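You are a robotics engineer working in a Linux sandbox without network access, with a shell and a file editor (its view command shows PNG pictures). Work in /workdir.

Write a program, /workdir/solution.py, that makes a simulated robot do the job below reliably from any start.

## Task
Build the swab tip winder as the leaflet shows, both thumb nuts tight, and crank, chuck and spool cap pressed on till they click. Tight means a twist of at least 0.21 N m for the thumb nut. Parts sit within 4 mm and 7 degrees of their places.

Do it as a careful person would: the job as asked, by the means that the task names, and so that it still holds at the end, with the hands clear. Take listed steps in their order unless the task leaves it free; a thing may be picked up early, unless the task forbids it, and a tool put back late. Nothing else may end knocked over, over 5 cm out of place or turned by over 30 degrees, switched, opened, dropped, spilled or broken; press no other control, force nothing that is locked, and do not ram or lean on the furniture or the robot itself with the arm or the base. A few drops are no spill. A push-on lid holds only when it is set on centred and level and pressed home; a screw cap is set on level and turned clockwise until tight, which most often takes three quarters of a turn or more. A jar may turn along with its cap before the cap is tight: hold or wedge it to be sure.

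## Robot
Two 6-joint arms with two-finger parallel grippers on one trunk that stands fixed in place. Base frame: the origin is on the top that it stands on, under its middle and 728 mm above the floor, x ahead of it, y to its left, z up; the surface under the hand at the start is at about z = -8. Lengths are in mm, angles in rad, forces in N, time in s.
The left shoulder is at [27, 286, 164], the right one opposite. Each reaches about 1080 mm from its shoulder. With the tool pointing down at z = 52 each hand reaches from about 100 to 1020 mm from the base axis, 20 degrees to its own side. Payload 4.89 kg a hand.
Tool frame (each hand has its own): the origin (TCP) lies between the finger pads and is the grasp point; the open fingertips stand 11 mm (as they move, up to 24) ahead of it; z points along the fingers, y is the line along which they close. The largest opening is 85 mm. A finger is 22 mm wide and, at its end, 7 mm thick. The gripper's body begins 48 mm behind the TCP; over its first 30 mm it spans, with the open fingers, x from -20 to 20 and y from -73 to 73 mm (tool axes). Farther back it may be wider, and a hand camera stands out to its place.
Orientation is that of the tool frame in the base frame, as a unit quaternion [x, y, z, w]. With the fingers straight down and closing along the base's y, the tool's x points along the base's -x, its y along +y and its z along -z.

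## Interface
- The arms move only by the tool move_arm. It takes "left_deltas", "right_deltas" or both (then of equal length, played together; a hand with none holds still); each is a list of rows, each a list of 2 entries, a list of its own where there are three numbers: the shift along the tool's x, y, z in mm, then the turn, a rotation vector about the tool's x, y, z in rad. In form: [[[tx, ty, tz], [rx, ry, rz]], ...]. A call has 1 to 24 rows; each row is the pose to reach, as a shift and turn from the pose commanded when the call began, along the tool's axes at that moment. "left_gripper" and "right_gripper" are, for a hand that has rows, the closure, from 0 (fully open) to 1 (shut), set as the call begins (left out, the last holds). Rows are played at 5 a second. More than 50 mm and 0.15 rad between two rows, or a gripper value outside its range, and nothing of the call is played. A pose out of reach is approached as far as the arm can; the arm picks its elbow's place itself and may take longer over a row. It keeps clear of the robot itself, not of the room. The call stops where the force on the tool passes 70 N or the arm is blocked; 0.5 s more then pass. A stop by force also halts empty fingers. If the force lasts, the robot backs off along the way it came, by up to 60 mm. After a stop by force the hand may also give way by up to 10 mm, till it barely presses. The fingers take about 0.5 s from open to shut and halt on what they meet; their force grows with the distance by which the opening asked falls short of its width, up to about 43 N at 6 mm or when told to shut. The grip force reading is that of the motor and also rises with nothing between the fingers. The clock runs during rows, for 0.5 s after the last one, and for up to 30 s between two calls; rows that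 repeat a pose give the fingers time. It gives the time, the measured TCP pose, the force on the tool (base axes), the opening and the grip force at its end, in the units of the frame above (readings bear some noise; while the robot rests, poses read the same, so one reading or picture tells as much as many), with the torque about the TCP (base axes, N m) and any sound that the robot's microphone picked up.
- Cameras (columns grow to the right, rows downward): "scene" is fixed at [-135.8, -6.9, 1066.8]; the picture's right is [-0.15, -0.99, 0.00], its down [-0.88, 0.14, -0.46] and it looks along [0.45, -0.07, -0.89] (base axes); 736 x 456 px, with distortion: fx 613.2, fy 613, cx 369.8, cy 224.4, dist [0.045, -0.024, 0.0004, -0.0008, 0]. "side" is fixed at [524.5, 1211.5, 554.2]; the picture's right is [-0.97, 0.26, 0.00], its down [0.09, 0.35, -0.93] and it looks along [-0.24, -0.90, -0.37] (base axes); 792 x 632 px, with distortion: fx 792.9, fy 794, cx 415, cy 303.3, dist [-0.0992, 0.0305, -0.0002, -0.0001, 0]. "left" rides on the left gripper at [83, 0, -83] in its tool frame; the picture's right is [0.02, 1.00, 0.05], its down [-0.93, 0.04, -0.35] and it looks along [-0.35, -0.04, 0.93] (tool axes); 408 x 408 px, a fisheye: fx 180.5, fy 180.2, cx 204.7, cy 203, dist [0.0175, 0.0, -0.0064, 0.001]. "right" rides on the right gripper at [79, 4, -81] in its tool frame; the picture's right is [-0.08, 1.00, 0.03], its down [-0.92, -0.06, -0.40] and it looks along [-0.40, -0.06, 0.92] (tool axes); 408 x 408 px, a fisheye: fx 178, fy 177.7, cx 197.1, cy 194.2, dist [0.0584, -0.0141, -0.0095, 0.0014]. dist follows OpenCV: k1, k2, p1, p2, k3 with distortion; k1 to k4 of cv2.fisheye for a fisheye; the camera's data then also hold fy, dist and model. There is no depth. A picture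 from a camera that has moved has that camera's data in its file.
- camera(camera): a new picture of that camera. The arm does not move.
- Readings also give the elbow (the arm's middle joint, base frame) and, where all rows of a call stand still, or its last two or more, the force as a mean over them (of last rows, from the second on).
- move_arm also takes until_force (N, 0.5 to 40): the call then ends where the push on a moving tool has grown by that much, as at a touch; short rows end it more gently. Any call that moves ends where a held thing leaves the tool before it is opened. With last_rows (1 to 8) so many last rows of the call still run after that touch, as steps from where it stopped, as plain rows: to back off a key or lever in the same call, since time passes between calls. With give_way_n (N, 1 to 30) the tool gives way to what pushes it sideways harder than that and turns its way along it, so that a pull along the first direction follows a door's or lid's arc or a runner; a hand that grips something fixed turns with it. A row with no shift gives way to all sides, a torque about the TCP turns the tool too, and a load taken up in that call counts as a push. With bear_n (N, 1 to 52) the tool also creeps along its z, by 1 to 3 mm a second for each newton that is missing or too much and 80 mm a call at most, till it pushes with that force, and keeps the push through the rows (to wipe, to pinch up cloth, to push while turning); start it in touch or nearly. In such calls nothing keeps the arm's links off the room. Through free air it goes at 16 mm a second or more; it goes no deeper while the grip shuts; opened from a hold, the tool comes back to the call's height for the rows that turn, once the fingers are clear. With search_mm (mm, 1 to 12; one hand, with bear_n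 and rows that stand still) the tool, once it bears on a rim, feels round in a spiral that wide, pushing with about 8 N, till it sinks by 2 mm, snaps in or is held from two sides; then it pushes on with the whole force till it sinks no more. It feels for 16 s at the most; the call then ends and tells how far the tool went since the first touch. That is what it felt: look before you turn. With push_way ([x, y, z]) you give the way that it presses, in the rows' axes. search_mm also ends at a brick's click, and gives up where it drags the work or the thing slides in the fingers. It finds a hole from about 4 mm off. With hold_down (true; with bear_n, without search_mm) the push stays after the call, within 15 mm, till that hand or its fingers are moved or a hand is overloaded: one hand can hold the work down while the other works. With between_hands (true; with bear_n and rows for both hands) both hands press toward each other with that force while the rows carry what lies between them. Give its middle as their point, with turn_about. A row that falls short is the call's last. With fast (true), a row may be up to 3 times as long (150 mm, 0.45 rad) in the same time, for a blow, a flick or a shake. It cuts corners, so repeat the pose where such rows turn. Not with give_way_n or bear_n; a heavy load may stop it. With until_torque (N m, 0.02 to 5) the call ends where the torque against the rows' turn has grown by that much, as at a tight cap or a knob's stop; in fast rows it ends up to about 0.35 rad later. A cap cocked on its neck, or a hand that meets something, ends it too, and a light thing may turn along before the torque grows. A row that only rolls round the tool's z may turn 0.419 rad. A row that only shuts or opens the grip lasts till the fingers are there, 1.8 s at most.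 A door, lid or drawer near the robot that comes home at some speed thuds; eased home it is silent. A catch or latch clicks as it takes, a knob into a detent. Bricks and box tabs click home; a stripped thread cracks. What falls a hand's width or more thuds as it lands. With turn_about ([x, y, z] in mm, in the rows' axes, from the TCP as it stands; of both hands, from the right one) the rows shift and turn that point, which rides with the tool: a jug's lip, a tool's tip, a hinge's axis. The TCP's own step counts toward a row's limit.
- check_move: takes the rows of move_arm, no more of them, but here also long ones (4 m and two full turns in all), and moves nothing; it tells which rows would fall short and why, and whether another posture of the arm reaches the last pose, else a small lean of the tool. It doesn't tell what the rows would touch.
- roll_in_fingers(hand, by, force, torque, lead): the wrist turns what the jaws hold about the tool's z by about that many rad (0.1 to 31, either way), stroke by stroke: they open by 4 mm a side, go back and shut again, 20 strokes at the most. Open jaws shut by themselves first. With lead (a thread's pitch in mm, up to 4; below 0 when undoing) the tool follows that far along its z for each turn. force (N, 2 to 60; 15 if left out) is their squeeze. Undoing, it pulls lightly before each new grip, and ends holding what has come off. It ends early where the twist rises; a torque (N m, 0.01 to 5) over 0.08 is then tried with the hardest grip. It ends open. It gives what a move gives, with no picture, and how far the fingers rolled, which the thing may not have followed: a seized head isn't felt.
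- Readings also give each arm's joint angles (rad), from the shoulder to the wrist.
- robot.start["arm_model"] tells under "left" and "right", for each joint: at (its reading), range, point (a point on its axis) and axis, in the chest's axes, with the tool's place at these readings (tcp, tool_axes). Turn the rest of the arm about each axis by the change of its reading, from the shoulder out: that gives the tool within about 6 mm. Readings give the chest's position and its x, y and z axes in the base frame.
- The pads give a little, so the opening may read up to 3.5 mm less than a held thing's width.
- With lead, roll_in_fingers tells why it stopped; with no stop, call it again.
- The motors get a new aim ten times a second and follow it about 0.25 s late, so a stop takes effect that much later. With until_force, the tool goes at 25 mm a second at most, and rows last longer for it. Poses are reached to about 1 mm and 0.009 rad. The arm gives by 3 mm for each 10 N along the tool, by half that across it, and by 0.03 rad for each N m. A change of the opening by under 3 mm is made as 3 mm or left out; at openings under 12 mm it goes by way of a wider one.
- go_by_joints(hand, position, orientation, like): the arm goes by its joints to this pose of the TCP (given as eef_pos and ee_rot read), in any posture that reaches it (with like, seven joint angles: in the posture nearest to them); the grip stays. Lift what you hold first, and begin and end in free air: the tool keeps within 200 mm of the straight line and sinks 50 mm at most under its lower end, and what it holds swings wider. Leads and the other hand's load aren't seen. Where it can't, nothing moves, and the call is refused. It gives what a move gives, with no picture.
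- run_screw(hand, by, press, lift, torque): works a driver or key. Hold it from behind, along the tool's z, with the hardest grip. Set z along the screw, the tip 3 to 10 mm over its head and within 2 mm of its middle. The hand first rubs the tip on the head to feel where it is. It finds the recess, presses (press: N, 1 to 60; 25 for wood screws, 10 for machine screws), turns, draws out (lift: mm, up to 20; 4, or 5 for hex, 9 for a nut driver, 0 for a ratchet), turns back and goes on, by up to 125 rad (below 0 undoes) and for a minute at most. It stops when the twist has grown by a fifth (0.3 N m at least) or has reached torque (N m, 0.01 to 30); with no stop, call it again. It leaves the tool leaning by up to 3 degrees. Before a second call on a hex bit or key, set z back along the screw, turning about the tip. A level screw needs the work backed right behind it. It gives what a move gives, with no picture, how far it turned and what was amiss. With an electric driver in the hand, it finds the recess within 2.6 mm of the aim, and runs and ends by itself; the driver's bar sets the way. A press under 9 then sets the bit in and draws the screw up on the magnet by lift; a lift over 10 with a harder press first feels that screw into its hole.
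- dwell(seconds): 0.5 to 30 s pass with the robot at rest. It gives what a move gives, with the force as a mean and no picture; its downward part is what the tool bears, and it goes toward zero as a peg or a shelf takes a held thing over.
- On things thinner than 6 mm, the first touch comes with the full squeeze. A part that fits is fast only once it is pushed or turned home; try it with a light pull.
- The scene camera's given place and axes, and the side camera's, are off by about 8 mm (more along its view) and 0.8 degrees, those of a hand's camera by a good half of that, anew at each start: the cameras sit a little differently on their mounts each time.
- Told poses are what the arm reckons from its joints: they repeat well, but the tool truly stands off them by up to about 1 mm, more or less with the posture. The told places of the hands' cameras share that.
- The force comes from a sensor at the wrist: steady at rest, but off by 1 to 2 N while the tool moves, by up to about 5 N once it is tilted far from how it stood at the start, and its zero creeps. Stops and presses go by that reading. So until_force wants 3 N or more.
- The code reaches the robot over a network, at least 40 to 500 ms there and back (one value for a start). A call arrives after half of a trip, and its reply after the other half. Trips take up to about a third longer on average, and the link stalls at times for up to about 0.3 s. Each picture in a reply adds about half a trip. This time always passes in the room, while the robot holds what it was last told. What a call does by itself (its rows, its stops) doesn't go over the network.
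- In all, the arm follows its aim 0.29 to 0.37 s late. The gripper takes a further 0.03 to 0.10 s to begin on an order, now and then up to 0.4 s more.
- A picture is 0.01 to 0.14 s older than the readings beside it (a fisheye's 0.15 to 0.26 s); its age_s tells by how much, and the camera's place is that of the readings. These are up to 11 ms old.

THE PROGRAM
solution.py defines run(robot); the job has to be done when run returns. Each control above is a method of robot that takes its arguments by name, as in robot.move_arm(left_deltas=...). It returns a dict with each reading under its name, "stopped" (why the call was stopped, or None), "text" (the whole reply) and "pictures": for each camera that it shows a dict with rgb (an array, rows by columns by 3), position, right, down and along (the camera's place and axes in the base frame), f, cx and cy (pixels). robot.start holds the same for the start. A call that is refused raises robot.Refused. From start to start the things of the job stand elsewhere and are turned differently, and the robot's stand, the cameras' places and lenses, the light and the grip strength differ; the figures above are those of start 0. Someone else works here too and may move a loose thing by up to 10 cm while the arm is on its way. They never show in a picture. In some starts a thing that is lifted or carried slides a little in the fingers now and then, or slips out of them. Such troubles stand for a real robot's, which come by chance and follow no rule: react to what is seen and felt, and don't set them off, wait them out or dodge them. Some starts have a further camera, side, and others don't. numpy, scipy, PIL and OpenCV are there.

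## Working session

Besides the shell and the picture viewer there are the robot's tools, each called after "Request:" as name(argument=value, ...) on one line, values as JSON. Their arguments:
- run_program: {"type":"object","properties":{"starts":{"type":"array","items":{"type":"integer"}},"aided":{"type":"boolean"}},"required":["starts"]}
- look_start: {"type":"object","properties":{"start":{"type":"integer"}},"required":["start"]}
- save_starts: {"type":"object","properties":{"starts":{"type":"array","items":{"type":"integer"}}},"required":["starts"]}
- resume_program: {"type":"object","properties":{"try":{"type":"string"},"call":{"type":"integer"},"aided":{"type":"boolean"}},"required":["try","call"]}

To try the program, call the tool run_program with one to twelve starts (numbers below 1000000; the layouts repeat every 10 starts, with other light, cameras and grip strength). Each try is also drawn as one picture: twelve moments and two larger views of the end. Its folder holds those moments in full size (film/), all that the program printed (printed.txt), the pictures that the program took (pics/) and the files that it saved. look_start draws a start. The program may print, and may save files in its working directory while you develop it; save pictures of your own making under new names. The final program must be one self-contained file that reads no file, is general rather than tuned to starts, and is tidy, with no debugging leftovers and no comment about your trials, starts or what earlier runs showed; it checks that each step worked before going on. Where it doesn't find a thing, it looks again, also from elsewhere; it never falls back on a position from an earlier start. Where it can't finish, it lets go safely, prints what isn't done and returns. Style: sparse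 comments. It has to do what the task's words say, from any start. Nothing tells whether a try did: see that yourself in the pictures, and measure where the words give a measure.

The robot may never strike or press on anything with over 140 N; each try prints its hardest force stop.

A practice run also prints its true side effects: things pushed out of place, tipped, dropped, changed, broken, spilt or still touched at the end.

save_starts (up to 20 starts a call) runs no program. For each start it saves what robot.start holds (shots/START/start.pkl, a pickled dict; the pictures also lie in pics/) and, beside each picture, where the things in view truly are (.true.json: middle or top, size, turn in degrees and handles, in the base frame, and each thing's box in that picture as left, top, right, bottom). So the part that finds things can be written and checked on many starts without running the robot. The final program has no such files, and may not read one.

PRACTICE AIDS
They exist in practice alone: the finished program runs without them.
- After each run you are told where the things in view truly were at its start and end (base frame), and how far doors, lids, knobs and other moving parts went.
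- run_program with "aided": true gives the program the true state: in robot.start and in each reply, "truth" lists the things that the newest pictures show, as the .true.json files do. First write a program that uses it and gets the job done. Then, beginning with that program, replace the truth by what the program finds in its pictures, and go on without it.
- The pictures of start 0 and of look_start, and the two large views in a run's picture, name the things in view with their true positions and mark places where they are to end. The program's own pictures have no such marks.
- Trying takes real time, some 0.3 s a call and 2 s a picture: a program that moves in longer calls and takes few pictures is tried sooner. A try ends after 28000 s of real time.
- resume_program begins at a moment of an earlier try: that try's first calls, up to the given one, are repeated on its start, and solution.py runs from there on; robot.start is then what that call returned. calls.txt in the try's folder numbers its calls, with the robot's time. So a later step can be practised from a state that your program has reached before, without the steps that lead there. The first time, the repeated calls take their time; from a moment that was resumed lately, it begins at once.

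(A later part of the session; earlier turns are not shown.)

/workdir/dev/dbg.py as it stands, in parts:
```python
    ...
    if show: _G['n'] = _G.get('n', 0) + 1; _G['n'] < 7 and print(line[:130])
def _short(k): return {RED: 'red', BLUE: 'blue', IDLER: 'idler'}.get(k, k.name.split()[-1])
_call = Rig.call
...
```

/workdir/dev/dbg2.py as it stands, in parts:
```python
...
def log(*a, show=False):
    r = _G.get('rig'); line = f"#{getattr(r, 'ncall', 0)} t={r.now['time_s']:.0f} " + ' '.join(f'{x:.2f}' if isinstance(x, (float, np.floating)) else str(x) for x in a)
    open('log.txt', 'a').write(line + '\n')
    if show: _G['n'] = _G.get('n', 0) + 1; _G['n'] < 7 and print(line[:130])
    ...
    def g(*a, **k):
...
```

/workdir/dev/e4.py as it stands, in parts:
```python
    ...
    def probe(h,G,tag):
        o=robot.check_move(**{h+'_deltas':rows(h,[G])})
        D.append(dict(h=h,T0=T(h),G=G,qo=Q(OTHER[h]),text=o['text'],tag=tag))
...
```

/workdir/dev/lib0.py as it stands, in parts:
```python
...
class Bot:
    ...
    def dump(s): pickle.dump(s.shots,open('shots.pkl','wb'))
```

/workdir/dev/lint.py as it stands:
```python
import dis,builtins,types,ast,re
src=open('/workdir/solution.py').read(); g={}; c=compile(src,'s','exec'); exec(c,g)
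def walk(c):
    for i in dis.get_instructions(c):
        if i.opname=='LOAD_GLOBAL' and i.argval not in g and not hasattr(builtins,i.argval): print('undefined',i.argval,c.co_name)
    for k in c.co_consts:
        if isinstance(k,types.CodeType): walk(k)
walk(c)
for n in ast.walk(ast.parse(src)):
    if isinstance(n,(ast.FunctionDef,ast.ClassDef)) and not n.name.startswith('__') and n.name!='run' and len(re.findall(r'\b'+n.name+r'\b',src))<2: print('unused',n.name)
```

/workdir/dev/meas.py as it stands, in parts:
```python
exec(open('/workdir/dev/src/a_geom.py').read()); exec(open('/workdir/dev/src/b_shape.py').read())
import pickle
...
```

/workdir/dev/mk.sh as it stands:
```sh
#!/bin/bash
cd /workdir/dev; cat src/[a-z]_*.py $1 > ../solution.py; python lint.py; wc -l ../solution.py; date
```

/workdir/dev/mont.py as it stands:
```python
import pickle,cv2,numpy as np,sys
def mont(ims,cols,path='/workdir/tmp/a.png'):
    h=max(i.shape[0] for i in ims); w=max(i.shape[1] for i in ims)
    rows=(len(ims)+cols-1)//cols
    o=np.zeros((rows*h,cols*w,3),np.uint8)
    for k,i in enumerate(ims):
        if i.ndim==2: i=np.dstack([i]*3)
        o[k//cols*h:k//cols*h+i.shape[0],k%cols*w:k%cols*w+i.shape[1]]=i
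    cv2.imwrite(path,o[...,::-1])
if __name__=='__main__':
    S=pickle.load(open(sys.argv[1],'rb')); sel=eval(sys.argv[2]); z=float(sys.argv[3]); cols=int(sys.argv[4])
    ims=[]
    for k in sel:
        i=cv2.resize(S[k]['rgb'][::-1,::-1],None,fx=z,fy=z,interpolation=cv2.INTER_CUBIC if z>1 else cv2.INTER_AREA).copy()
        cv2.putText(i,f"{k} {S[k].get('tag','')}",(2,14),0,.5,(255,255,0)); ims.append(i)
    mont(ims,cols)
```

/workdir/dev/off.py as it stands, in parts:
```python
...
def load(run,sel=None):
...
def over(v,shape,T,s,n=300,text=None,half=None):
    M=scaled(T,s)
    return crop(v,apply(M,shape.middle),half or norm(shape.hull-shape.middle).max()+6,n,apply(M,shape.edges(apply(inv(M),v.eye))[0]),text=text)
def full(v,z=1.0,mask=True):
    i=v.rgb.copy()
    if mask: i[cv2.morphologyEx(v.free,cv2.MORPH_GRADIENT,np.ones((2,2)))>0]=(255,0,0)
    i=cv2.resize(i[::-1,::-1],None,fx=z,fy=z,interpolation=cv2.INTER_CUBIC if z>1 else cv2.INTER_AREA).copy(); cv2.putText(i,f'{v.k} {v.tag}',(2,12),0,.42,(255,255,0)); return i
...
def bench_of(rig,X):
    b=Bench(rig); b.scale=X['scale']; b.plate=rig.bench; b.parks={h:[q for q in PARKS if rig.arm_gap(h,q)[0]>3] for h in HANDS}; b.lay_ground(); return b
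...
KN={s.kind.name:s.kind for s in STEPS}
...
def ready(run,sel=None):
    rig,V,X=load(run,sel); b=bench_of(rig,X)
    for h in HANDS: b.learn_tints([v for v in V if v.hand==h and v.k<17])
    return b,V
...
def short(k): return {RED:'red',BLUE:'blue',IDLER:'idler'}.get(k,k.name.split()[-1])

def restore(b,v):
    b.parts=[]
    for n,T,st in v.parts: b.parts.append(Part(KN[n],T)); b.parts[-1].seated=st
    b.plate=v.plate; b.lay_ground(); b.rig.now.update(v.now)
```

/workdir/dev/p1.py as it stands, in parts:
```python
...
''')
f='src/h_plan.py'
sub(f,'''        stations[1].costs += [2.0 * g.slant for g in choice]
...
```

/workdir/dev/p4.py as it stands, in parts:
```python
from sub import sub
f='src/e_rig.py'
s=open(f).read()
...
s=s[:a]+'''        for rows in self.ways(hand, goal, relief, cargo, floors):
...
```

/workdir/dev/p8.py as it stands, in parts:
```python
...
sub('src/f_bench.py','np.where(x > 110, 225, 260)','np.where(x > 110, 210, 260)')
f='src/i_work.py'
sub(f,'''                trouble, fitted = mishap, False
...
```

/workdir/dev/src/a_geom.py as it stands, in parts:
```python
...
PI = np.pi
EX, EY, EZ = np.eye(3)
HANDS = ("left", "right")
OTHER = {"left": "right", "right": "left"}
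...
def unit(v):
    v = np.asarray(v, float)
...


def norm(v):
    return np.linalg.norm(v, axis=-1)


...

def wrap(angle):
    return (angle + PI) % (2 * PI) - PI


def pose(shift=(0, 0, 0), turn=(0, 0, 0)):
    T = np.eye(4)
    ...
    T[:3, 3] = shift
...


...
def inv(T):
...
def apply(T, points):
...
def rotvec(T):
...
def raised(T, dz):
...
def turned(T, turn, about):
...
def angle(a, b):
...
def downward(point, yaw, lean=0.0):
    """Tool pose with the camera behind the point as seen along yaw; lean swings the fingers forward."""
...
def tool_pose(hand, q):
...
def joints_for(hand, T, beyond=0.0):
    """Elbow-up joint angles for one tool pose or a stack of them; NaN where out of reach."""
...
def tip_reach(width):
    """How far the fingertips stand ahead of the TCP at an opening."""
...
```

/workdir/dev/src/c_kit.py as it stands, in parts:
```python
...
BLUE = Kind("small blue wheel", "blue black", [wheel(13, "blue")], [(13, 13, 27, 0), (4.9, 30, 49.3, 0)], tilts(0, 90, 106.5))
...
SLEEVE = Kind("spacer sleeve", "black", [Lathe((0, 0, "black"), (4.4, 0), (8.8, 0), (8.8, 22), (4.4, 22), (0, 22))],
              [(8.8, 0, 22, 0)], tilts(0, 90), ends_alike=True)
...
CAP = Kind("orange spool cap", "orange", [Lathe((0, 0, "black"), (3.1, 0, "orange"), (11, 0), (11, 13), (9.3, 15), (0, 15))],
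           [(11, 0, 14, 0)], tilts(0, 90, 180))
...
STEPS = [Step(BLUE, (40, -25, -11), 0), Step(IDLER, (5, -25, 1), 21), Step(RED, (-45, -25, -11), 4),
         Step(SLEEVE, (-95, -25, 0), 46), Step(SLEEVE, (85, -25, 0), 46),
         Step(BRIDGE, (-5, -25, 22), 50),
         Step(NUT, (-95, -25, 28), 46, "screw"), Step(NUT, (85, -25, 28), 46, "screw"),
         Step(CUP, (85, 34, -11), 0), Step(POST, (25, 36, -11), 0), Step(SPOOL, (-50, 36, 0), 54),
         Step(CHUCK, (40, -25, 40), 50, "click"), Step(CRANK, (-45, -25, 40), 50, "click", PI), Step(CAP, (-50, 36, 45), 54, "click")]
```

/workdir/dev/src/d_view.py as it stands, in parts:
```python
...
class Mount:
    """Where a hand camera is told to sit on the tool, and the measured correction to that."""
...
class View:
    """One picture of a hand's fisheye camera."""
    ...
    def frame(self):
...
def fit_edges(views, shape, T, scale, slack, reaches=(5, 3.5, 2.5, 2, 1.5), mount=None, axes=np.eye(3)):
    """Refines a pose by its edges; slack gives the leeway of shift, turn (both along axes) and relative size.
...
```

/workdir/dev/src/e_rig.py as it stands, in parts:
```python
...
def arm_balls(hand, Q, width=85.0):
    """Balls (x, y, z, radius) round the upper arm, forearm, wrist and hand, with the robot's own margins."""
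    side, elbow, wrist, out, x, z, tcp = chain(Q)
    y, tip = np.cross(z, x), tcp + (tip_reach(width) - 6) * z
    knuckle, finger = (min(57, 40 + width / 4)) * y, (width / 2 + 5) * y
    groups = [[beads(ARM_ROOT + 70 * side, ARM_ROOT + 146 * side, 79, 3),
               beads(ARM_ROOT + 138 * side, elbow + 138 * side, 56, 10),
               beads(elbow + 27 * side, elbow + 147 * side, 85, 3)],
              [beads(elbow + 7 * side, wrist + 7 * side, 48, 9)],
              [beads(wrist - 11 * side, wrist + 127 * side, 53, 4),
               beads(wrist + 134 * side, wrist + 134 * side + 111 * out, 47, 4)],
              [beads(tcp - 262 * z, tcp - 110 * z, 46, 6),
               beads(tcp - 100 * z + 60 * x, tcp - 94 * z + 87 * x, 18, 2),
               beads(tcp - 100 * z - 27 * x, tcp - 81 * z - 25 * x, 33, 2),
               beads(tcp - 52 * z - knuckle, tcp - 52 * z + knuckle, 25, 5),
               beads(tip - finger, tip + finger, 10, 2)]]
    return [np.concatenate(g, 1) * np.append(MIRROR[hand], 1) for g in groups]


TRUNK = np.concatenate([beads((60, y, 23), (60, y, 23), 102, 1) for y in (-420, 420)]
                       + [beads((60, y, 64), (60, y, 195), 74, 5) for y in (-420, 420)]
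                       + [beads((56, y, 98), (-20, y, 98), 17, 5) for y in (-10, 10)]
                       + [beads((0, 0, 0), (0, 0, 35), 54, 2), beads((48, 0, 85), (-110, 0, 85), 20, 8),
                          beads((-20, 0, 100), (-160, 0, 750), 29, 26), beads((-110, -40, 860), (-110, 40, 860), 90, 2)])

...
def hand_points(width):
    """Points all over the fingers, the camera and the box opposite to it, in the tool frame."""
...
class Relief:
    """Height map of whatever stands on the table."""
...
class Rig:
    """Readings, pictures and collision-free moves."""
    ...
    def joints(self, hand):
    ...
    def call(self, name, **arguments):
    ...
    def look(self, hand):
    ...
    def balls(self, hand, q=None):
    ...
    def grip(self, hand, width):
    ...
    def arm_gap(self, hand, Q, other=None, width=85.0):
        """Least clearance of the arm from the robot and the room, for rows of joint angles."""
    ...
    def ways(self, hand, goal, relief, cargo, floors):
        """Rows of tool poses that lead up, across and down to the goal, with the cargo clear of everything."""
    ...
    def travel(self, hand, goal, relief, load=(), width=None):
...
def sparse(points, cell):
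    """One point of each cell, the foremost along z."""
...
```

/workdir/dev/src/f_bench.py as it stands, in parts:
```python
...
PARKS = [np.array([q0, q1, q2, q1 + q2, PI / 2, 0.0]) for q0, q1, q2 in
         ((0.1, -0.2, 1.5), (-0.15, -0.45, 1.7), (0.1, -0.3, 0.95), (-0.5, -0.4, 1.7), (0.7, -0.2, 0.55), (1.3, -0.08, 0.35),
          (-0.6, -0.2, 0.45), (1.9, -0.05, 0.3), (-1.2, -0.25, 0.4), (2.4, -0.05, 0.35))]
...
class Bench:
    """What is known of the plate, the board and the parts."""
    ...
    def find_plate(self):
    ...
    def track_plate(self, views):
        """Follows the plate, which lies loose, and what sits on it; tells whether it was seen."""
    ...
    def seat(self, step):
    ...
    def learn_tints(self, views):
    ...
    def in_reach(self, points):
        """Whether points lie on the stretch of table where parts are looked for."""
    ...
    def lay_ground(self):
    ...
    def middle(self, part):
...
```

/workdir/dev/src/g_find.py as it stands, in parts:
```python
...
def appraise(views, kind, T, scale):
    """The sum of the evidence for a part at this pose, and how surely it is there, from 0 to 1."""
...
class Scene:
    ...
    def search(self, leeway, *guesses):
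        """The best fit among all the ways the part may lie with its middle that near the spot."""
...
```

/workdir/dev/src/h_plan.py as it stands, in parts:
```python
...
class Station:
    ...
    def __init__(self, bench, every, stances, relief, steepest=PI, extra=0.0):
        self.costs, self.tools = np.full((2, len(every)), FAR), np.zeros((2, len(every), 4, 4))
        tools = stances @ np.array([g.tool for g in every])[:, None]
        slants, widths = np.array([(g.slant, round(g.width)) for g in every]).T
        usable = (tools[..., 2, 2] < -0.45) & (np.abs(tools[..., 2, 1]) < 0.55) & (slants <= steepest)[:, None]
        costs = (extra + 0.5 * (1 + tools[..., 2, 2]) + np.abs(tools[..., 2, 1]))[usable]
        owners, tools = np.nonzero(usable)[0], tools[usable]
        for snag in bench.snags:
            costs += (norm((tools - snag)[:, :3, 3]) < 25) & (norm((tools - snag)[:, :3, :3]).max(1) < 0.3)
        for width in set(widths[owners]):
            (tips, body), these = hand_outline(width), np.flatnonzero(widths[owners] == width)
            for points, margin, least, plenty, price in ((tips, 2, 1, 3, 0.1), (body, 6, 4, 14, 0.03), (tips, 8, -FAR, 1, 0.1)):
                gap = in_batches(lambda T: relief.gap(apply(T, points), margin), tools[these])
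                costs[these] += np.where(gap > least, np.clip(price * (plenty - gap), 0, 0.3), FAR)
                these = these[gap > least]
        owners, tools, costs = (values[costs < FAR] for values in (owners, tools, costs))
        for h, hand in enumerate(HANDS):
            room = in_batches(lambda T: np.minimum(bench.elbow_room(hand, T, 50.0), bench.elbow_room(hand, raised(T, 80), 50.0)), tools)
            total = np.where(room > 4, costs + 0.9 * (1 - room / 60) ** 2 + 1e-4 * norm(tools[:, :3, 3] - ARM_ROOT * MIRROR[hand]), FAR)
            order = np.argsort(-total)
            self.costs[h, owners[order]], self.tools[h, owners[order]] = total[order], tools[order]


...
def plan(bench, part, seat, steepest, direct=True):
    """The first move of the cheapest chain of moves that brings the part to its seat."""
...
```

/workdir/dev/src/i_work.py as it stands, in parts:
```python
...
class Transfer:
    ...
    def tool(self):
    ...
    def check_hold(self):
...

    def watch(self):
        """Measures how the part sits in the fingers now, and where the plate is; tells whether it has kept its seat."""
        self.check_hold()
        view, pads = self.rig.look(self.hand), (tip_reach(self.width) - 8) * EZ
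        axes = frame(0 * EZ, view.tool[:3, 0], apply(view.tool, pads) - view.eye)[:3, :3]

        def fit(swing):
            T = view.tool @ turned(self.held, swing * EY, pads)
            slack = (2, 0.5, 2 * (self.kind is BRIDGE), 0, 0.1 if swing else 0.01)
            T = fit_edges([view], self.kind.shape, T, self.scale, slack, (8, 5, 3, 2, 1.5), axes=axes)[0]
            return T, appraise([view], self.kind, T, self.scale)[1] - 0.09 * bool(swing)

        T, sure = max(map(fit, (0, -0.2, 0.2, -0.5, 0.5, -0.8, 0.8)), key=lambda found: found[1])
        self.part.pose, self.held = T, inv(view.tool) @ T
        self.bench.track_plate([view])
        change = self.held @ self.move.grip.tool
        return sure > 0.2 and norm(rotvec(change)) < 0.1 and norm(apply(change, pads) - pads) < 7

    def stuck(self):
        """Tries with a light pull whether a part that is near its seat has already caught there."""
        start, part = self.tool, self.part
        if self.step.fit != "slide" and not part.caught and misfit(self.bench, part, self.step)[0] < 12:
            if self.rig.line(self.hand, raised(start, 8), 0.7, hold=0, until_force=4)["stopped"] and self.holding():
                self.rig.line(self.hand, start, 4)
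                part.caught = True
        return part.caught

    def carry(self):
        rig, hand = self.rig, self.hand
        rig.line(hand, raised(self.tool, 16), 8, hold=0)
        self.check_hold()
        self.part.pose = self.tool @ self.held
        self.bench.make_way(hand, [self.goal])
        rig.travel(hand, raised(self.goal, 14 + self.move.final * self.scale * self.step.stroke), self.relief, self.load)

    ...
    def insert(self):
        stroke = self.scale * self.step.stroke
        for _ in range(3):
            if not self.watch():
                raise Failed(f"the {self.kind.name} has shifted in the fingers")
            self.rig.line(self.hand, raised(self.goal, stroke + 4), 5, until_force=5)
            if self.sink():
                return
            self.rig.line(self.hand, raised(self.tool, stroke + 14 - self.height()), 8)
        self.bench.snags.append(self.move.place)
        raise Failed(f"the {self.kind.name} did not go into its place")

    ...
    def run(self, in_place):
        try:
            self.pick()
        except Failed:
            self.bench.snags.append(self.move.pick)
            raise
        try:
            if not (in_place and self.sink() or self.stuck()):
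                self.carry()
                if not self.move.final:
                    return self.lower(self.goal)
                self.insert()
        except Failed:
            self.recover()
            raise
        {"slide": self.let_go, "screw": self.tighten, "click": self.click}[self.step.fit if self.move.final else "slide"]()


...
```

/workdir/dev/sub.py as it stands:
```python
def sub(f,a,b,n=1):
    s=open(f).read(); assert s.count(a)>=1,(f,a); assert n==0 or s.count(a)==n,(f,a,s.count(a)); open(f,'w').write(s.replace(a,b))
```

```bash
cd /workdir/dev; export OMP_NUM_THREADS=1 OPENBLAS_NUM_THREADS=1; cat > w1.py <<'E'
from off import *
import re,os
out=[]
for d in sorted(glob.glob('../runs/01[5-9]_*')+glob.glob('../runs/0[2-9]*')):
    if not os.path.exists(d+'/extra.pkl'): continue
    r=(int(d[8:11]),int(d.split('start')[1]))
    rig,V,X=load(r,lambda k,s:k<17 or s['tag'].endswith(('pick','watch')))
    b=bench_of(rig,X)
    for h in HANDS: b.learn_tints([v for v in V if v.hand==h and v.k<17])
    K={v.k:v for v in V}; last=None
    for l in open(d+'/log.txt'):
        if ' plan ' in l: pl=l.split('plan')[1].split()
        m=re.search(r'(pick|watch \w+) \[.*?\] held .* w (\S+) (\w+) at \[(.*?)\] tilt (\d+) TRUE d=\[(.*?)\] tilt (\d+).*shot (\d+)',l)
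        if not m: continue
        if m[1]=='pick': last=m; continue
        if last is None: continue
        a,w=K[int(last[8])],K[int(m[8])]; mid=np.array(last[4].split(),float)
        kind=next(k for k in KN.values() if short(k)==m[3])
        T=min((T for n,T,_ in a.parts if n==kind.name),key=lambda T:norm(apply(T,b.scale*kind.shape.middle)-mid))
        T=pose(mid-apply(T,b.scale*kind.shape.middle))@T
        t0=mid+np.array(last[6].split(),float); t1=np.array(m[4].split(),float)+np.array(m[6].split(),float)
        held=inv(a.tool)@T
        pred=w.tool@held
        if np.degrees(min(angle(pred[:3,2],EZ),angle(pred[:3,2],-EZ)))>3:
            c=apply(pred,b.scale*kind.shape.middle); z=pred[:3,2]*np.sign(pred[2,2]); held=inv(w.tool)@turned(pred,unit(np.cross(z,EZ))*angle(z,EZ),c)
        for v in (a,w): v.image=v.image.astype(np.float16); v.free=v.free.astype(np.uint8); v.truth=None
        out.append(dict(run=r,k=w.k,kind=kind.name,a=a.__dict__|dict(mount=a.mount.__dict__),w=w.__dict__|dict(mount=w.mount.__dict__),held=held,scale=b.scale,t0=t0,t1=t1,tilt=int(m[7]),width=float(pl[4]),slant=int(pl[2])))
        last=None
    pickle.dump(out,open(f'../tmp/watch_{r[0]}_{r[1]}.pkl','wb')); print(r,len(out),end='; '); out=[]
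E
time python w1.py; du -sh ../tmp
```

```text
(15, 0) 14; (15, 1) 7; (15, 2) 13; (15, 3) 7; (15, 4) 14; (15, 5) 15; (15, 8) 16; (15, 9) 16; (16, 0) 5; (16, 1) 2; (16, 2) 12; (16, 25) 2; (16, 29) 14; (16, 3) 11; (16, 6) 5; (16, 7) 14; (17, 31) 2; (18, 0) 14; (18, 1) 14; (18, 2) 14; (18, 25) 14; (18, 29) 15; (18, 3) 14; (18, 6) 9; (19, 34) 14; (19, 36) 14; (19, 37) 14; (19, 38) 14; (19, 40) 15; (19, 43) 10; (19, 45) 15; (19, 46) 13; 1.2G	../tmp
real	0m25.774s
user	0m21.472s
sys	0m2.708s
```

```bash
cd /workdir/dev; export OMP_NUM_THREADS=1 OPENBLAS_NUM_THREADS=1; cat > w2.py <<'E'
from off import *
def view(d):
    v=View.__new__(View); v.__dict__.update(d); m=Mount.__new__(Mount); m.__dict__.update(d['mount']); v.mount=m
    v.image=v.image.astype(np.float32); v.free=v.free.astype(np.float32); return v
def cases():
    for f in sorted(glob.glob('../tmp/watch_*.pkl')):
        for c in pickle.load(open(f,'rb')):
            c['a'],c['w'],c['kind']=view(c['a']),view(c['w']),KN[c['kind']]
            c['slide']=apply(c['w'].tool@inv(c['a'].tool),c['t0'])-c['t1']
            yield c
if __name__=='__main__':
    ims=[]
    for c in cases():
        if norm(c['slide'])>2.8 or (c['run'],c['kind']) in [((19,40),SLEEVE),((19,36),BLUE)]:
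            print(c['run'],c['k'],short(c['kind']),c['slide'],c['tilt'])
            for v in (c['a'],c['w']): ims.append(over(v,c['kind'].shape,v.tool@c['held'],c['scale'],220,f"{c['run']} {c['slide'][2]:.0f}"))
    ims=ims[:30]; ims+=[0*ims[0]]*(-len(ims)%6)
    cv2.imwrite('../tmp/a.png',np.vstack([np.hstack(ims[i:i+6]) for i in range(0,len(ims),6)])[...,::-1])
E
python w2.py
```

```text
(15, 0) 147 crank [ 0.08 -1.87  4.01] 9
(15, 4) 92 nut [ 0.83 -0.59  3.66] 0
(15, 8) 187 chuck [ 0.64 -0.07  6.96] 1
(16, 29) 138 post [-0.12  2.05  9.36] 0
(18, 29) 102 nut [-0.29 -0.71  3.57] 1
(19, 36) 34 blue [0.55 0.3  2.38] 1
(19, 36) 41 blue [ 0.62  0.16 -0.39] 1
(19, 37) 76 bar [-0.41  1.58  3.38] 0
(19, 40) 55 sleeve [-0.31  0.24  0.59] 0
(19, 40) 62 sleeve [-0.04  1.   -0.07] 0
(19, 40) 69 sleeve [-1.   -0.56 -0.13] 0
(19, 43) 98 post [ 1.38 -0.72 15.65] 0
(19, 45) 75 bar [-1.02  0.35  2.76] 0
```

View /workdir/tmp/a.png

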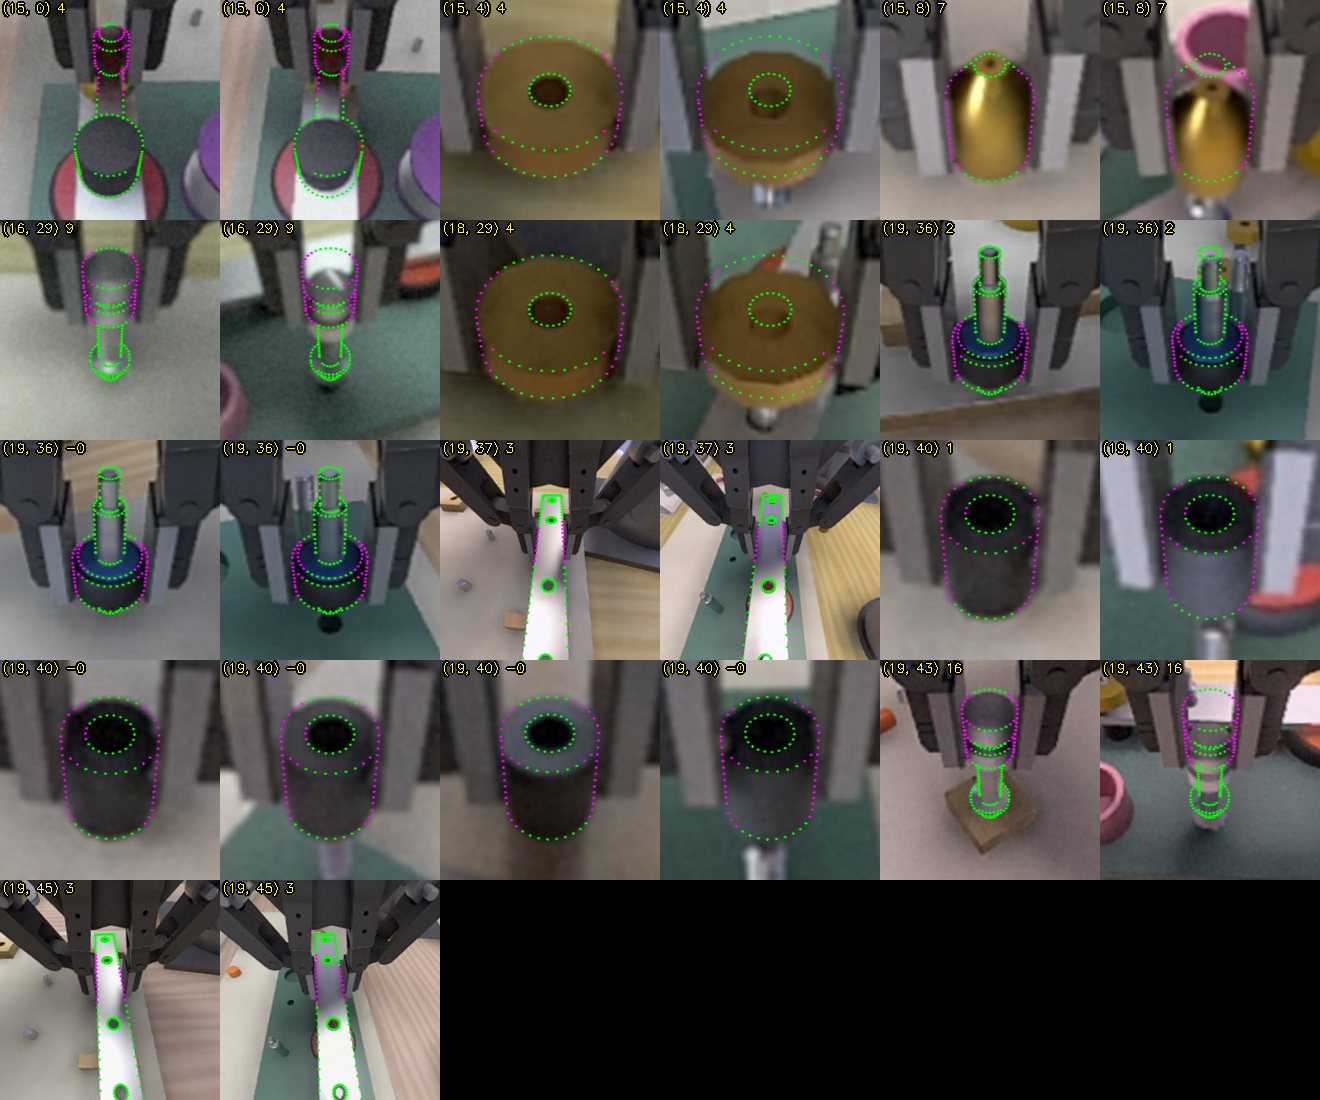

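```bash
cd /workdir/dev; export OMP_NUM_THREADS=1 OPENBLAS_NUM_THREADS=1; cat > w3.py <<'E'
from w2 import *
R=[]
for c in cases():
    kind,scale=c['kind'],c['scale']; res={}
    for dil in (1,7):
        a,w=copy.copy(c['a']),copy.copy(c['w'])
        for v in (a,w): v.free=cv2.dilate(v.free,np.ones((dil,dil)))
        pads=(tip_reach(c['width'])-8)*EZ; held=c['held']
        axes=frame(0*EZ,w.tool[:3,0],EZ)[:3,:3]
        def fit(slide,swing):
            T=raised(w.tool@turned(held,swing*EY,pads),-slide)
            T=fit_edges([w],kind.shape,T,scale,(1,0.4,1,0,0.1) if swing else (0.4,0.4,2.5 if slide else 0.3,0,0.01),(5,3,2,1.5) if swing else (3,2,1.5),axes=axes)[0]
            ch=inv(w.tool@held)@T; m=scale*kind.shape.middle
            d=(apply(T,m)-apply(w.tool@held,m))@axes
            ev,s=appraise([w],kind,T,scale)
            return (*d,np.degrees(norm(rotvec(ch))),s,ev)
        res[dil]=np.array([fit(s,0) for s in (0,3,7,11,15,19)]+[fit(0,s) for s in (-.2,.2,-.5,.5,-.8,.8)])
    R.append((c['run'],c['k'],short(kind),c['slide'],c['tilt'],res))
pickle.dump(R,open('../tmp/w3.pkl','wb'))
E
time python w3.py; cat > w4.py <<'E'
import pickle,numpy as np
np.set_printoptions(precision=1,suppress=True,linewidth=170)
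R=pickle.load(open('../tmp/w3.pkl','rb'))
for dil in (1,7):
    print('dil',dil)
    for run,k,n,sl,tilt,res in R:
        r=res[dil]; s=r[:,4]-np.array([0]+[.04]*5+[.12]*6); i=s.argmax()
        if sl[2]>2.8 or abs(r[i,2]+sl[2])>2.8 or r[i,3]>5 or r[i,4]<.2 or abs(r[i,0])>1.2:
            print(run,k,n,round(sl[2],1),tilt,'->',i,r[i,:4],(100*r[:,4]).astype(int))
print(len(R))
E
python w4.py
```

```text
dil 1
(15, 0) 147 crank 4.0 9 -> 6 [-1.5 -0.8 -3.9  9.5] [21 27 22 20 19 15 37 21 26 24 18 15]
(15, 4) 92 nut 3.7 0 -> 2 [-0.1 -0.2 -4.8  0.1] [20 90 90 32 20 17 38 81 39 68 30 57]
(15, 8) 187 chuck 7.0 1 -> 2 [-0.   0.1 -7.   0. ] [21 62 70 46 37 38 35 33 38 16 32  4]
(15, 9) 74 sleeve -0.2 0 -> 6 [-0.6  0.   1.   8.6] [34 34 19 17  9  5 48 38 35 36 11 38]
(16, 25) 33 blue -0.0 0 -> 0 [-0.2 -0.   0.1  0.1] [18 17 12 12  3  1 22 20  3 15  0  8]
(16, 29) 138 post 9.4 0 -> 2 [-0.   0.1 -8.4  0.3] [33 31 58 56 45 34 18 45 13 23 27 19]
(18, 25) 35 blue 0.8 0 -> 0 [-0.2  0.   0.1  0.1] [18 17 14 11  5  3 23 21  4 13  1 10]
(18, 29) 81 sleeve -1.3 178 -> 8 [-0.6  0.   1.3 24.5] [32 31 21 15  9  7 50 29 52 31 12 37]
(18, 29) 102 nut 3.6 1 -> 2 [-0.1 -0.1 -4.7  0. ] [28 84 84 15 17 16 35 64 39 66 23 57]
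(19, 37) 76 bar 3.4 0 -> 1 [ 0.1  0.2 -3.3  0. ] [51 72 72 54 15 11 46 72 10 10  5 11]
(19, 40) 124 chuck 0.4 0 -> 6 [ 0.5 -0.   0.1  6.5] [51 35 41 33 27 22 64 54 51 27 37 33]
(19, 43) 98 post 15.7 0 -> 4 [  0.   -0.1 -15.9   0.2] [27 37 36 35 65 63 40 35  6 24  2 20]
(19, 45) 35 blue -0.1 0 -> 0 [-0.2  0.1  0.1  0.1] [17 16 16 13  7  5 22 18  2 13  0  8]
dil 7
(15, 0) 147 crank 4.0 9 -> 6 [-1.5 -0.8 -4.   9.5] [23 28 25 20 18 14 38 18 33 26 20 21]
(15, 4) 92 nut 3.7 0 -> 1 [-0.  -0.1 -4.6  0.1] [24 88 87 36 20 18 39 78 40 63 34 64]
(15, 8) 187 chuck 7.0 1 -> 2 [-0.   0.1 -7.   0. ] [29 72 77 52 46 40 44 42 45 23 53 17]
(16, 29) 138 post 9.4 0 -> 2 [ 0.   0.2 -8.5  0.3] [34 33 59 58 51 39 26 46 25 23 45 19]
(18, 29) 102 nut 3.6 1 -> 2 [-0.1 -0.2 -4.7  0. ] [30 84 85 20 18 17 37 60 40 62 28 64]
(19, 37) 76 bar 3.4 0 -> 1 [ 0.1  0.2 -3.3  0. ] [51 73 73 54 17 14 22 72 13 12  9 10]
(19, 37) 155 chuck -0.5 0 -> 6 [ 0.1 -0.   0.3  6.3] [58 49 39 27 20 20 72 65 60 42 47 39]
(19, 43) 98 post 15.7 0 -> 4 [ -0.   -0.2 -16.    0.2] [28 38 42 42 64 63 44 37 35 26  3 24]
372
real	1m20.666s
user	1m17.649s
sys	0m2.918s
```

```bash
cd /workdir/dev; export OMP_NUM_THREADS=1 OPENBLAS_NUM_THREADS=1; grep -h "check_move" ../runs/019_start36/log.txt | head -1 | cut -c1-420; cat > k1.py <<'E'
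from off import *
b,V=ready((19,36),lambda k,s:k<17 or k==163)
restore(b,V[-1]); part=[p for p in b.parts if p.kind is CAP][0]
m=plan(b,part,b.seat(STEPS[-1]),0.0)
print(m.hand,m.pick,joints_for('left',m.pick))
for dz in (0,28,52,80):
    q=joints_for('left',raised(m.pick,dz)); A=np.concatenate(arm_balls('left',q,38),1)[0]
    for nm,B in (('trunk',TRUNK),('other',b.rig.balls('right',PARKS[4]))):
        G=cdist(A[:,:3],B[:,:3])-A[:,3:]-B[:,3]; G[:6]=99
        idx=np.argsort(G.min(1))[:4]; print(dz,nm,[(int(i),int(G[i].argmin()),round(G[i].min())) for i in idx])
print([g.shape[1] for g in arm_balls('left',q)],len(TRUNK))
E
python k1.py; cat e8.py | head -50
```

```text
#816 t=1524     check_move | left hand would fall short: row 16, 17 (row 16: the arm would meet the robot's body; short by 24.0 mm and 0.0 rad; no clear posture reaches the last pose from here; it does with the tool turned by [-0.227, -0.122, 0.0] rad about the base axes)
left [[   0.71   -0.71    0.    220.9 ]
 [  -0.71   -0.71    0.   -437.16]
 [   0.      0.     -1.     30.04]
 [   0.      0.      0.      1.  ]] [ 1.23  1.1   0.69  1.79  1.57 -2.7 ]
0 trunk [(15, 41, 7), (43, 0, 22), (44, 0, 32), (42, 0, 33)]
0 other [(28, 0, 79), (29, 0, 79), (41, 0, 85), (30, 0, 89)]
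28 trunk [(15, 41, 8), (43, 0, 35), (41, 5, 35), (42, 4, 37)]
28 other [(41, 0, 82), (42, 0, 85), (38, 0, 93), (28, 0, 95)]
52 trunk [(15, 41, 9), (41, 6, 35), (42, 5, 36), (43, 4, 37)]
52 other [(41, 0, 83), (42, 0, 84), (38, 0, 95), (0, 0, 99)]
80 trunk [(15, 42, 9), (41, 6, 36), (42, 6, 36), (43, 5, 37)]
80 other [(42, 0, 85), (41, 0, 87), (43, 0, 97), (0, 0, 99)]
[16, 9, 8, 17] 60

def run(robot):
    rig=Rig(robot); b=Bench(rig)
    try:
        b.find_plate()
        for h in HANDS:
            rig.tag='cal'
            v,share=b.calibrate(h); T=b.plates[h]
            print(h,len(v),round(share,2),T[:3,3],np.degrees(rotvec(T)),round(b.scale,4),rig.now['time_s'])
        b.lay_ground(); rig.tag='survey'
        print('survey',len(b.survey()),rig.now['time_s'])
        things={}; K={k.name:k for k,*_ in STEPS}
        for s in _SHOTS:
            for t in s['truth']:
                if t['name'] in K: things[(t['name'],tuple(np.round(np.array(t['centre'])/10)))]=t
        for t in things.values():
            k=K[t['name']]; up=k.rests[-1] if k is CRANK else tilts(t['tilt'])[0]
            for yaw in ([np.radians(t['yaw'])] if t['tilt']<5 else np.arange(8)*PI/4):
                T=resting(k,b.scale,up,yaw,t['centre']); b.parts.append(Part(k,pose(t['centre']-apply(T,b.scale*k.shape.middle))@T))
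        todo=sorted(((b.handiest(np.array(t['centre'])),t['centre'][1],i,t) for i,t in enumerate(things.values())))
        n=[]
        for h,_,_,t in todo:
            rig.tag=t['name']; n.append(len(b.close_ups(h,np.array(t['centre']),3 if t['tilt']>5 else 2)))
        print(n,rig.now['time_s'])
    except Failed as e: print('FAILED',e)
    finally:
        dump(plates=b.plates,scale=b.scale,fix={h:rig.mounts[h].fix for h in HANDS})
```

```bash
cd /workdir/dev; export OMP_NUM_THREADS=1 OPENBLAS_NUM_THREADS=1; cat > p9.py <<'E'
from sub import sub
f='src/i_work.py'
s=open(f).read()
a=s.index('    def watch(self):'); b=s.index('    def stuck(self):')
s=s[:a]+'''    def watch(self):
        """Measures how the part sits in the fingers now, and where the plate is; tells whether it still hangs straight."""
        self.check_hold()
        view, pads = self.rig.look(self.hand), (tip_reach(self.width) - 8) * EZ
        axes, jaws = frame(0 * EZ, view.tool[:3, 0], EZ)[:3, :3], copy.copy(view)
        jaws.free = cv2.dilate(view.free, np.ones((7, 7)))

        def fit(slide=0, swing=0):
            T = raised(view.tool @ turned(self.held, swing * EY, pads), -slide)
            slack = (1, 0.4, 1, 0, 0.1) if swing else (0.4, 0.4, 2.5 if slide else 0.3, 0, 0.01)
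            T = fit_edges([jaws], self.kind.shape, T, self.scale, slack, (5, 3, 2, 1.5)[not swing:], axes=axes)[0]
            return T, appraise([jaws], self.kind, T, self.scale)[1] - 0.05 * bool(slide) - 0.14 * bool(swing)

        fits = [fit(slide) for slide in (0, -3, 3, 7, 11, 15, 19)] + [fit(swing=a) for a in (-0.8, -0.5, -0.2, 0.2, 0.5, 0.8)]
        T, sure = max(fits, key=lambda found: found[1])
        self.part.pose, self.held = T, inv(view.tool) @ T
        self.bench.track_plate([view])
        return sure > 0.15 and norm(rotvec(self.held @ self.move.grip.tool)) < 0.1

'''+s[b:]
open(f,'w').write(s)
sub(f,'''            self.part.pose = self.tool @ self.held
        self.rig.grip(''','''            self.part.pose = self.tool @ self.held
            self.part.last_seen = self.bench.middle(self.part)
        self.rig.grip(''')
sub(f,'raised(self.goal, 14 + self.move.final','raised(self.goal, 18 + self.move.final')
sub(f,'self.bench.snags.append(self.move.place)','self.bench.snags.append((self.hand, self.move.place))')
sub(f,'self.bench.snags.append(self.move.pick)','self.bench.snags.append((self.hand, self.move.pick))')
sub('src/h_plan.py','''        for snag in bench.snags:
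            costs += (norm((tools - snag)[:, :3, 3]) < 25) & (norm((tools - snag)[:, :3, :3]).max(1) < 0.3)
''','')
sub('src/h_plan.py','''            order = np.argsort(-total)
''','''            for snagged, snag in bench.snags:
                alike = norm((tools - snag)[:, :3, :3]).max(1) < 0.3
                total += (norm((tools - snag)[:, :3, 3]) < 25) * (0.7 * alike + 0.4 * (snagged == hand))
            order = np.argsort(-total)
''')
E
python p9.py; cat > e9.py <<'E'

import pickle
def run(robot):
    rig=Rig(robot); b=Bench(rig); b.find_plate(); b.plate=rig.bench; b.lay_ground(); R=np.random.default_rng(1); out=[]
    flat=Relief(np.full(Relief.SIZE,-30,np.float32))
    for hand in HANDS:
        o=OTHER[hand]
        for h in HANDS: rig.travel(h,tool_pose(h,b.parks[h][0]),b.ground,width=40)
        for k in (0,2,4,5,6):
            if k>=len(b.parks[o]): continue
            try: rig.travel(o,tool_pose(o,b.parks[o][k]),b.ground)
            except Failed as e: print(e); continue
            n=0
            while n<70:
                P=np.array([downward((R.uniform(-20,480),R.uniform(-520,520),R.uniform(15,110)),R.uniform(0,2*PI),R.uniform(-1,1)*(R.random()<.6)) for _ in range(50)])
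                P=P[b.in_reach(P[:,:3,3])]; Q=joints_for(hand,P); P=P[~np.isnan(Q[:,0])]; Q=Q[~np.isnan(Q[:,0])]
                g=rig.arm_gap(hand,Q,rig.balls(o),40.)
                for T in P[(g>3)&(g<25)]:
                    rows=next(rig.ways(hand,T,flat,sparse(hand_points(40),9),(80,135)),None)
                    if not rows: continue
                    rows=[rows[i] for i in np.unique(np.linspace(0,len(rows)-1,24).round().astype(int))]; n+=1
                    t=rig.call('check_move',**{hand+'_deltas':rig.rows(rig.tool(hand),rows)})['text']
                    out.append((hand,rig.joints(o),rows,t))
    pickle.dump(out,open('probe.pkl','wb')); print(len(out),sum('fall short' in o[3] for o in out))
E
./mk.sh e9.py
```

```text
unused wrap
1837 ../solution.py
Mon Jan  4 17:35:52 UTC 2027
```

Request:
run_program(starts=[6], aided=true)

```text
start 6: the program ran to its end; ended at 133 s after 766 calls; force stops 0; side effects: none; picture: runs/020_start6/film.png
truly, at the start (base frame, mm): large red wheel middle [73.0, 102.0, 11.0], turned 100.0 degrees; yellow idler wheel middle [254.0, 136.0, 11.0], turned 3.0 degrees; small blue wheel middle [118.0, 163.0, 33.0], turned -31.0 degrees; spacer sleeve middle [209.0, 194.0, 14.0], turned 34.0 degrees; spacer sleeve middle [232.0, 338.0, 2.0], turned -45.0 degrees; bridge bar middle [236.0, 281.0, 18.0], turned -179.0 degrees; cotton spool middle [374.0, -174.0, 24.0], turned -166.0 degrees; guide post middle [336.0, -382.0, 42.0], turned -81.0 degrees; wetting cup middle [191.0, -318.0, 21.0], turned -148.0 degrees; thumb nut middle [269.0, -267.0, 10.0], turned 67.0 degrees; thumb nut middle [262.0, -204.0, 10.0], turned -26.0 degrees; hand crank middle [260.0, -435.0, 13.0], turned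 -85.0 degrees; brass chuck middle [146.0, -247.0, 0.0], turned -19.0 degrees; orange spool cap middle [222.0, -437.0, 11.0], turned -154.0 degrees; tip winder leaflet middle [607.0, -343.0, 124.0], turned -86.0 degrees; small orange t-shirt middle [578.0, 18.0, 23.0], its own corners (two of the hem, then the upper outer ends) [[501.0, -1.0, -7.0], [570.0, 19.0, -7.0], [641.0, -73.0, -8.0], [512.0, 84.0, -8.0]], the middle of its top edge [664.0, 7.0, -4.0], 21% lying open
truly, at the end (base frame, mm): large red wheel middle [73.0, 102.0, 11.0], turned 100.0 degrees; yellow idler wheel middle [254.0, 136.0, 11.0], turned 3.0 degrees; small blue wheel middle [118.0, 163.0, 33.0], turned -31.0 degrees; spacer sleeve middle [209.0, 194.0, 14.0], turned 34.0 degrees; spacer sleeve middle [232.0, 338.0, 2.0], turned -45.0 degrees; bridge bar middle [236.0, 281.0, 18.0], turned -179.0 degrees; cotton spool middle [374.0, -174.0, 24.0], turned -166.0 degrees; guide post middle [336.0, -382.0, 42.0], turned -81.0 degrees; wetting cup middle [191.0, -318.0, 21.0], turned -148.0 degrees; thumb nut middle [269.0, -267.0, 10.0], turned 67.0 degrees; thumb nut middle [262.0, -204.0, 10.0], turned -26.0 degrees; hand crank middle [260.0, -435.0, 13.0], turned -85.0 degrees; brass chuck middle [146.0, -247.0, 0.0], turned -19.0 degrees; orange spool cap middle [222.0, -437.0, 11.0], turned -154.0 degrees; tip winder leaflet middle [607.0, -343.0, 124.0], turned -86.0 degrees
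728 133
```

```bash
cd /workdir/dev; export OMP_NUM_THREADS=1 OPENBLAS_NUM_THREADS=1; cat > k2.py <<'E'
from off import *
import collections
O=pickle.load(open('../runs/020_start6/probe.pkl','rb')); C=collections.defaultdict(list)
names=['sh']*3+['up']*10+['el']*3+['fore']*9+['w1']*4+['w2']*4+['tool']*6+['cam']*2+['box']*2+['kn']*5+['tip']*2
tn=['foot']*2+['col']*10+['bar']*10+['stand']*2+['beam']*8+['mast']*26+['head']*2
def nearest(hand,qo,T):
    q=joints_for(hand,T,.2); A=np.concatenate(arm_balls(hand,q,40),1)[0]; res=[]
    for nm,B,N in (('T',TRUNK,tn),('O',np.concatenate(arm_balls(OTHER[hand],qo),1)[0],names),('S',A[:24],names)):
        G=cdist(A[:,:3],B[:,:3])-A[:,3:]-B[:,3]; G[:6 if nm!='S' else 34]=999
        i,j=np.unravel_index(G.argmin(),G.shape); res.append((G[i,j],f'{names[i]}{i}-{nm}{N[j]}',j))
    return sorted(res),q
for hand,qo,rows,t in O:
    m=re.search(r'fall short: row ([\d, ]+) \(row (\d+): (.*?); short by ([\d.]+) mm and ([\d.]+) rad(.*)',t)
    if not m: continue
    ks=[int(x) for x in m[1].split(',')]; T=rows[int(m[2])-1]; r,q=nearest(hand,qo,T)
    if len(rows) not in ks: C[('midway',m[3])].append((round(r[0][0]),r[0][1])); continue
    C[(m[3],r[0][1])].append((round(r[0][0]),round(float(m[4]))))
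for k,v in sorted(C.items()): print(k,len(v),sorted(v)[::1+len(v)//12])
E
python k2.py
```

```text
('joint 3 at its end (1 is at the shoulder)', 'el15-Tmast') 1 [(16, 64)]
('joint 6 at its end (1 is at the shoulder)', 'box41-Oup') 1 [(47, 7)]
('joint 6 at its end (1 is at the shoulder)', 'el14-Tmast') 1 [(34, 4)]
('joint 6 at its end (1 is at the shoulder)', 'el15-Tmast') 4 [(7, 2), (20, 11), (23, 5), (38, 3)]
('joint 6 at its end (1 is at the shoulder)', 'kn43-Osh') 1 [(42, 8)]
('joint 6 at its end (1 is at the shoulder)', 'kn43-Tbar') 2 [(34, 8), (48, 8)]
('joint 6 at its end (1 is at the shoulder)', 'kn43-Tcol') 1 [(16, 17)]
('joint 6 at its end (1 is at the shoulder)', 'kn43-Tmast') 1 [(19, 5)]
('joint 6 at its end (1 is at the shoulder)', 'tip48-Tbar') 2 [(33, 11), (42, 6)]
('joint 6 at its end (1 is at the shoulder)', 'tool33-Tmast') 1 [(20, 7)]
('joint 6 at its end (1 is at the shoulder)', 'up6-Tcol') 72 [(47, 2), (47, 4), (47, 6), (47, 10), (48, 5), (48, 6), (48, 8), (48, 12), (49, 11), (51, 7), (53, 9)]
('joint 6 at its end (1 is at the shoulder)', 'w125-Otip') 1 [(38, 12)]
('joint 6 at its end (1 is at the shoulder)', 'w125-Tcol') 1 [(47, 6)]
('joint 6 at its end (1 is at the shoulder)', 'w128-Tmast') 1 [(42, 16)]
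('joint 6 at its end (1 is at the shoulder)', 'w229-Tmast') 1 [(46, 12)]
('joint 6 at its end (1 is at the shoulder)', 'w230-Tmast') 1 [(22, 5)]
('joint 6 at its end (1 is at the shoulder)', 'w232-Okn') 1 [(46, 8)]
('joint 6 at its end (1 is at the shoulder)', 'w232-Oup') 1 [(26, 15)]
('midway', 'the arm would meet the other arm') 3 [(7, 'box42-Osh'), (33, 'kn43-Oup'), (35, 'w230-Osh')]
('midway', "the arm would meet the robot's body") 7 [(7, 'kn47-Tfoot'), (9, 'kn43-Ssh'), (16, 'kn47-Ssh'), (19, 'kn43-Ssh'), (26, 'kn43-Ssh'), (30, 'kn47-Ssh'), (31, 'tip48-Ssh')]
('the arm would meet the other arm', 'el15-Tmast') 1 [(18, 14)]
('the arm would meet the other arm', 'tool35-Osh') 1 [(4, 12)]
("the arm would meet the robot's body", 'box41-Ssh') 1 [(2, 12)]
("the arm would meet the robot's body", 'el15-Tmast') 8 [(4, 33), (6, 9), (7, 38), (8, 22), (13, 5), (14, 4), (15, 3), (20, 11)]
("the arm would meet the robot's body", 'kn43-Ssh') 1 [(7, 12)]
("the arm would meet the robot's body", 'kn47-Tfoot') 1 [(4, 30)]
("the arm would meet the robot's body", 'w125-Tcol') 10 [(3, 9), (3, 12), (3, 21), (4, 4), (6, 5), (6, 25), (7, 5), (7, 10), (17, 3), (31, 17)]
("the arm would meet the robot's body", 'w128-Tmast') 6 [(4, 13), (6, 6), (7, 40), (9, 14), (9, 25), (10, 19)]
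```

```bash
cd /workdir/dev; export OMP_NUM_THREADS=1 OPENBLAS_NUM_THREADS=1; cat t9.py; python - <<'E'
from sub import sub
sub('src/e_rig.py','(-160, 0, 750), 29, 26)','(-160, 0, 750), 34, 26)')
sub('src/e_rig.py','wrist - 11 * side','wrist - 15 * side')
sub('src/a_geom.py','''def wrap(angle):
    return (angle + PI) % (2 * PI) - PI


''','')
sub('dbg.py','def _short(k)','def wrap(a): return (a + PI) % (2 * PI) - PI\ndef _short(k)')
E
python k1.py | head -4; time python t9.py 0 | cut -c1-250
```

```text
from off import *
def chain_of(b,p,st):
    kind,fit=st.kind,st.fit; S=b.seat(st); r=short(kind)
    for _ in range(5):
        try: m=plan(b,p,S,0.01 if fit!='slide' else 1.0)
        except Failed as e: r+=' FAIL'; break
        r+=f" {m.hand[0]}{round(np.degrees(m.grip.slant))}{'e'*int(abs(m.grip.tool[2,1])>.9)}/{b.elbow_room(m.hand,[m.pick],50)[0]:.0f}"
        p.pose=m.place@inv(m.grip.tool)
        if m.final: break
    else: r+=' LOOP'
    p.pose=S; p.seated=True; return r
if __name__=='__main__':
  for run in [(8,1),(8,7),(8,8),(8,9),(12,0),(12,3),(12,4),(12,5),(12,6),(12,12)][int(sys.argv[1])::2]:
    b,A=ready(run,lambda k,s:k<17); b.parts=gt(run); rep=[]; t0=time.time()
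    for st in STEPS:
        rep.append(chain_of(b,[p for p in b.parts if p.kind is st.kind and not p.seated][0],st))
    print(run,f'{time.time()-t0:.0f}s','; '.join(rep),flush=True)
left [[   0.91    0.26   -0.33  228.23]
 [   0.24   -0.97   -0.09 -435.19]
 [  -0.34    0.     -0.94   32.65]
 [   0.      0.      0.      1.  ]] [ 1.13  1.1   0.71  1.74  1.23 -1.76]
(8, 1) 46s blue r0/38; idler l0/47; red l75/12 r0/34; sleeve r0/51; sleeve r0/14; bar r0/38; nut l0/15; nut l0/54; cup l0/38; post l0/51; spool r0/29; chuck l90/34 r35/28 r0/50; crank l90/51 r41/24 l0/38; cap r0/41
(8, 8) 41s blue r0/38; idler l0/47; red l0/10; sleeve r10/17; sleeve r0/10; bar r0/40; nut l55/7 l0/48; nut r10/11 r0/48; cup l0/32; post r0/35; spool r0/21; chuck r48/16 r0/48; crank r75/47 r48/49 r0/32; cap l0/55
(12, 0) 24s blue r0/9; idler l0/48; red l0/47; sleeve l0/19; sleeve r0/19; bar r0/57; nut l0/50; nut l0/18; cup l0/38; post l0/52; spool r0/47; chuck l41/38 l0/48; crank l41/53 l0/47; cap l0/49
(12, 4) 33s blue r0/32; idler l0/47; red r0/52; sleeve l0/36; sleeve l0/19; bar l0/42; nut l0/38; nut l0/32; cup l0/49; post l0/52; spool l0/42; chuck l41/39 l0/47; crank l90e/38 r41/52 l0/36; cap r0/24
(12, 6) 44s blue r0/38; idler l0/47; red r75/16 r0/28; sleeve r0/50; sleeve r0/37; bar r0/52; nut l0/51; nut l0/51; cup l0/34; post r0/42; spool r0/47; chuck r35/6 r0/47; crank r105/34 r35/8 r0/32; cap l20/39 r0/47
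real	3m10.612s
user	3m10.302s
sys	0m0.252s
```

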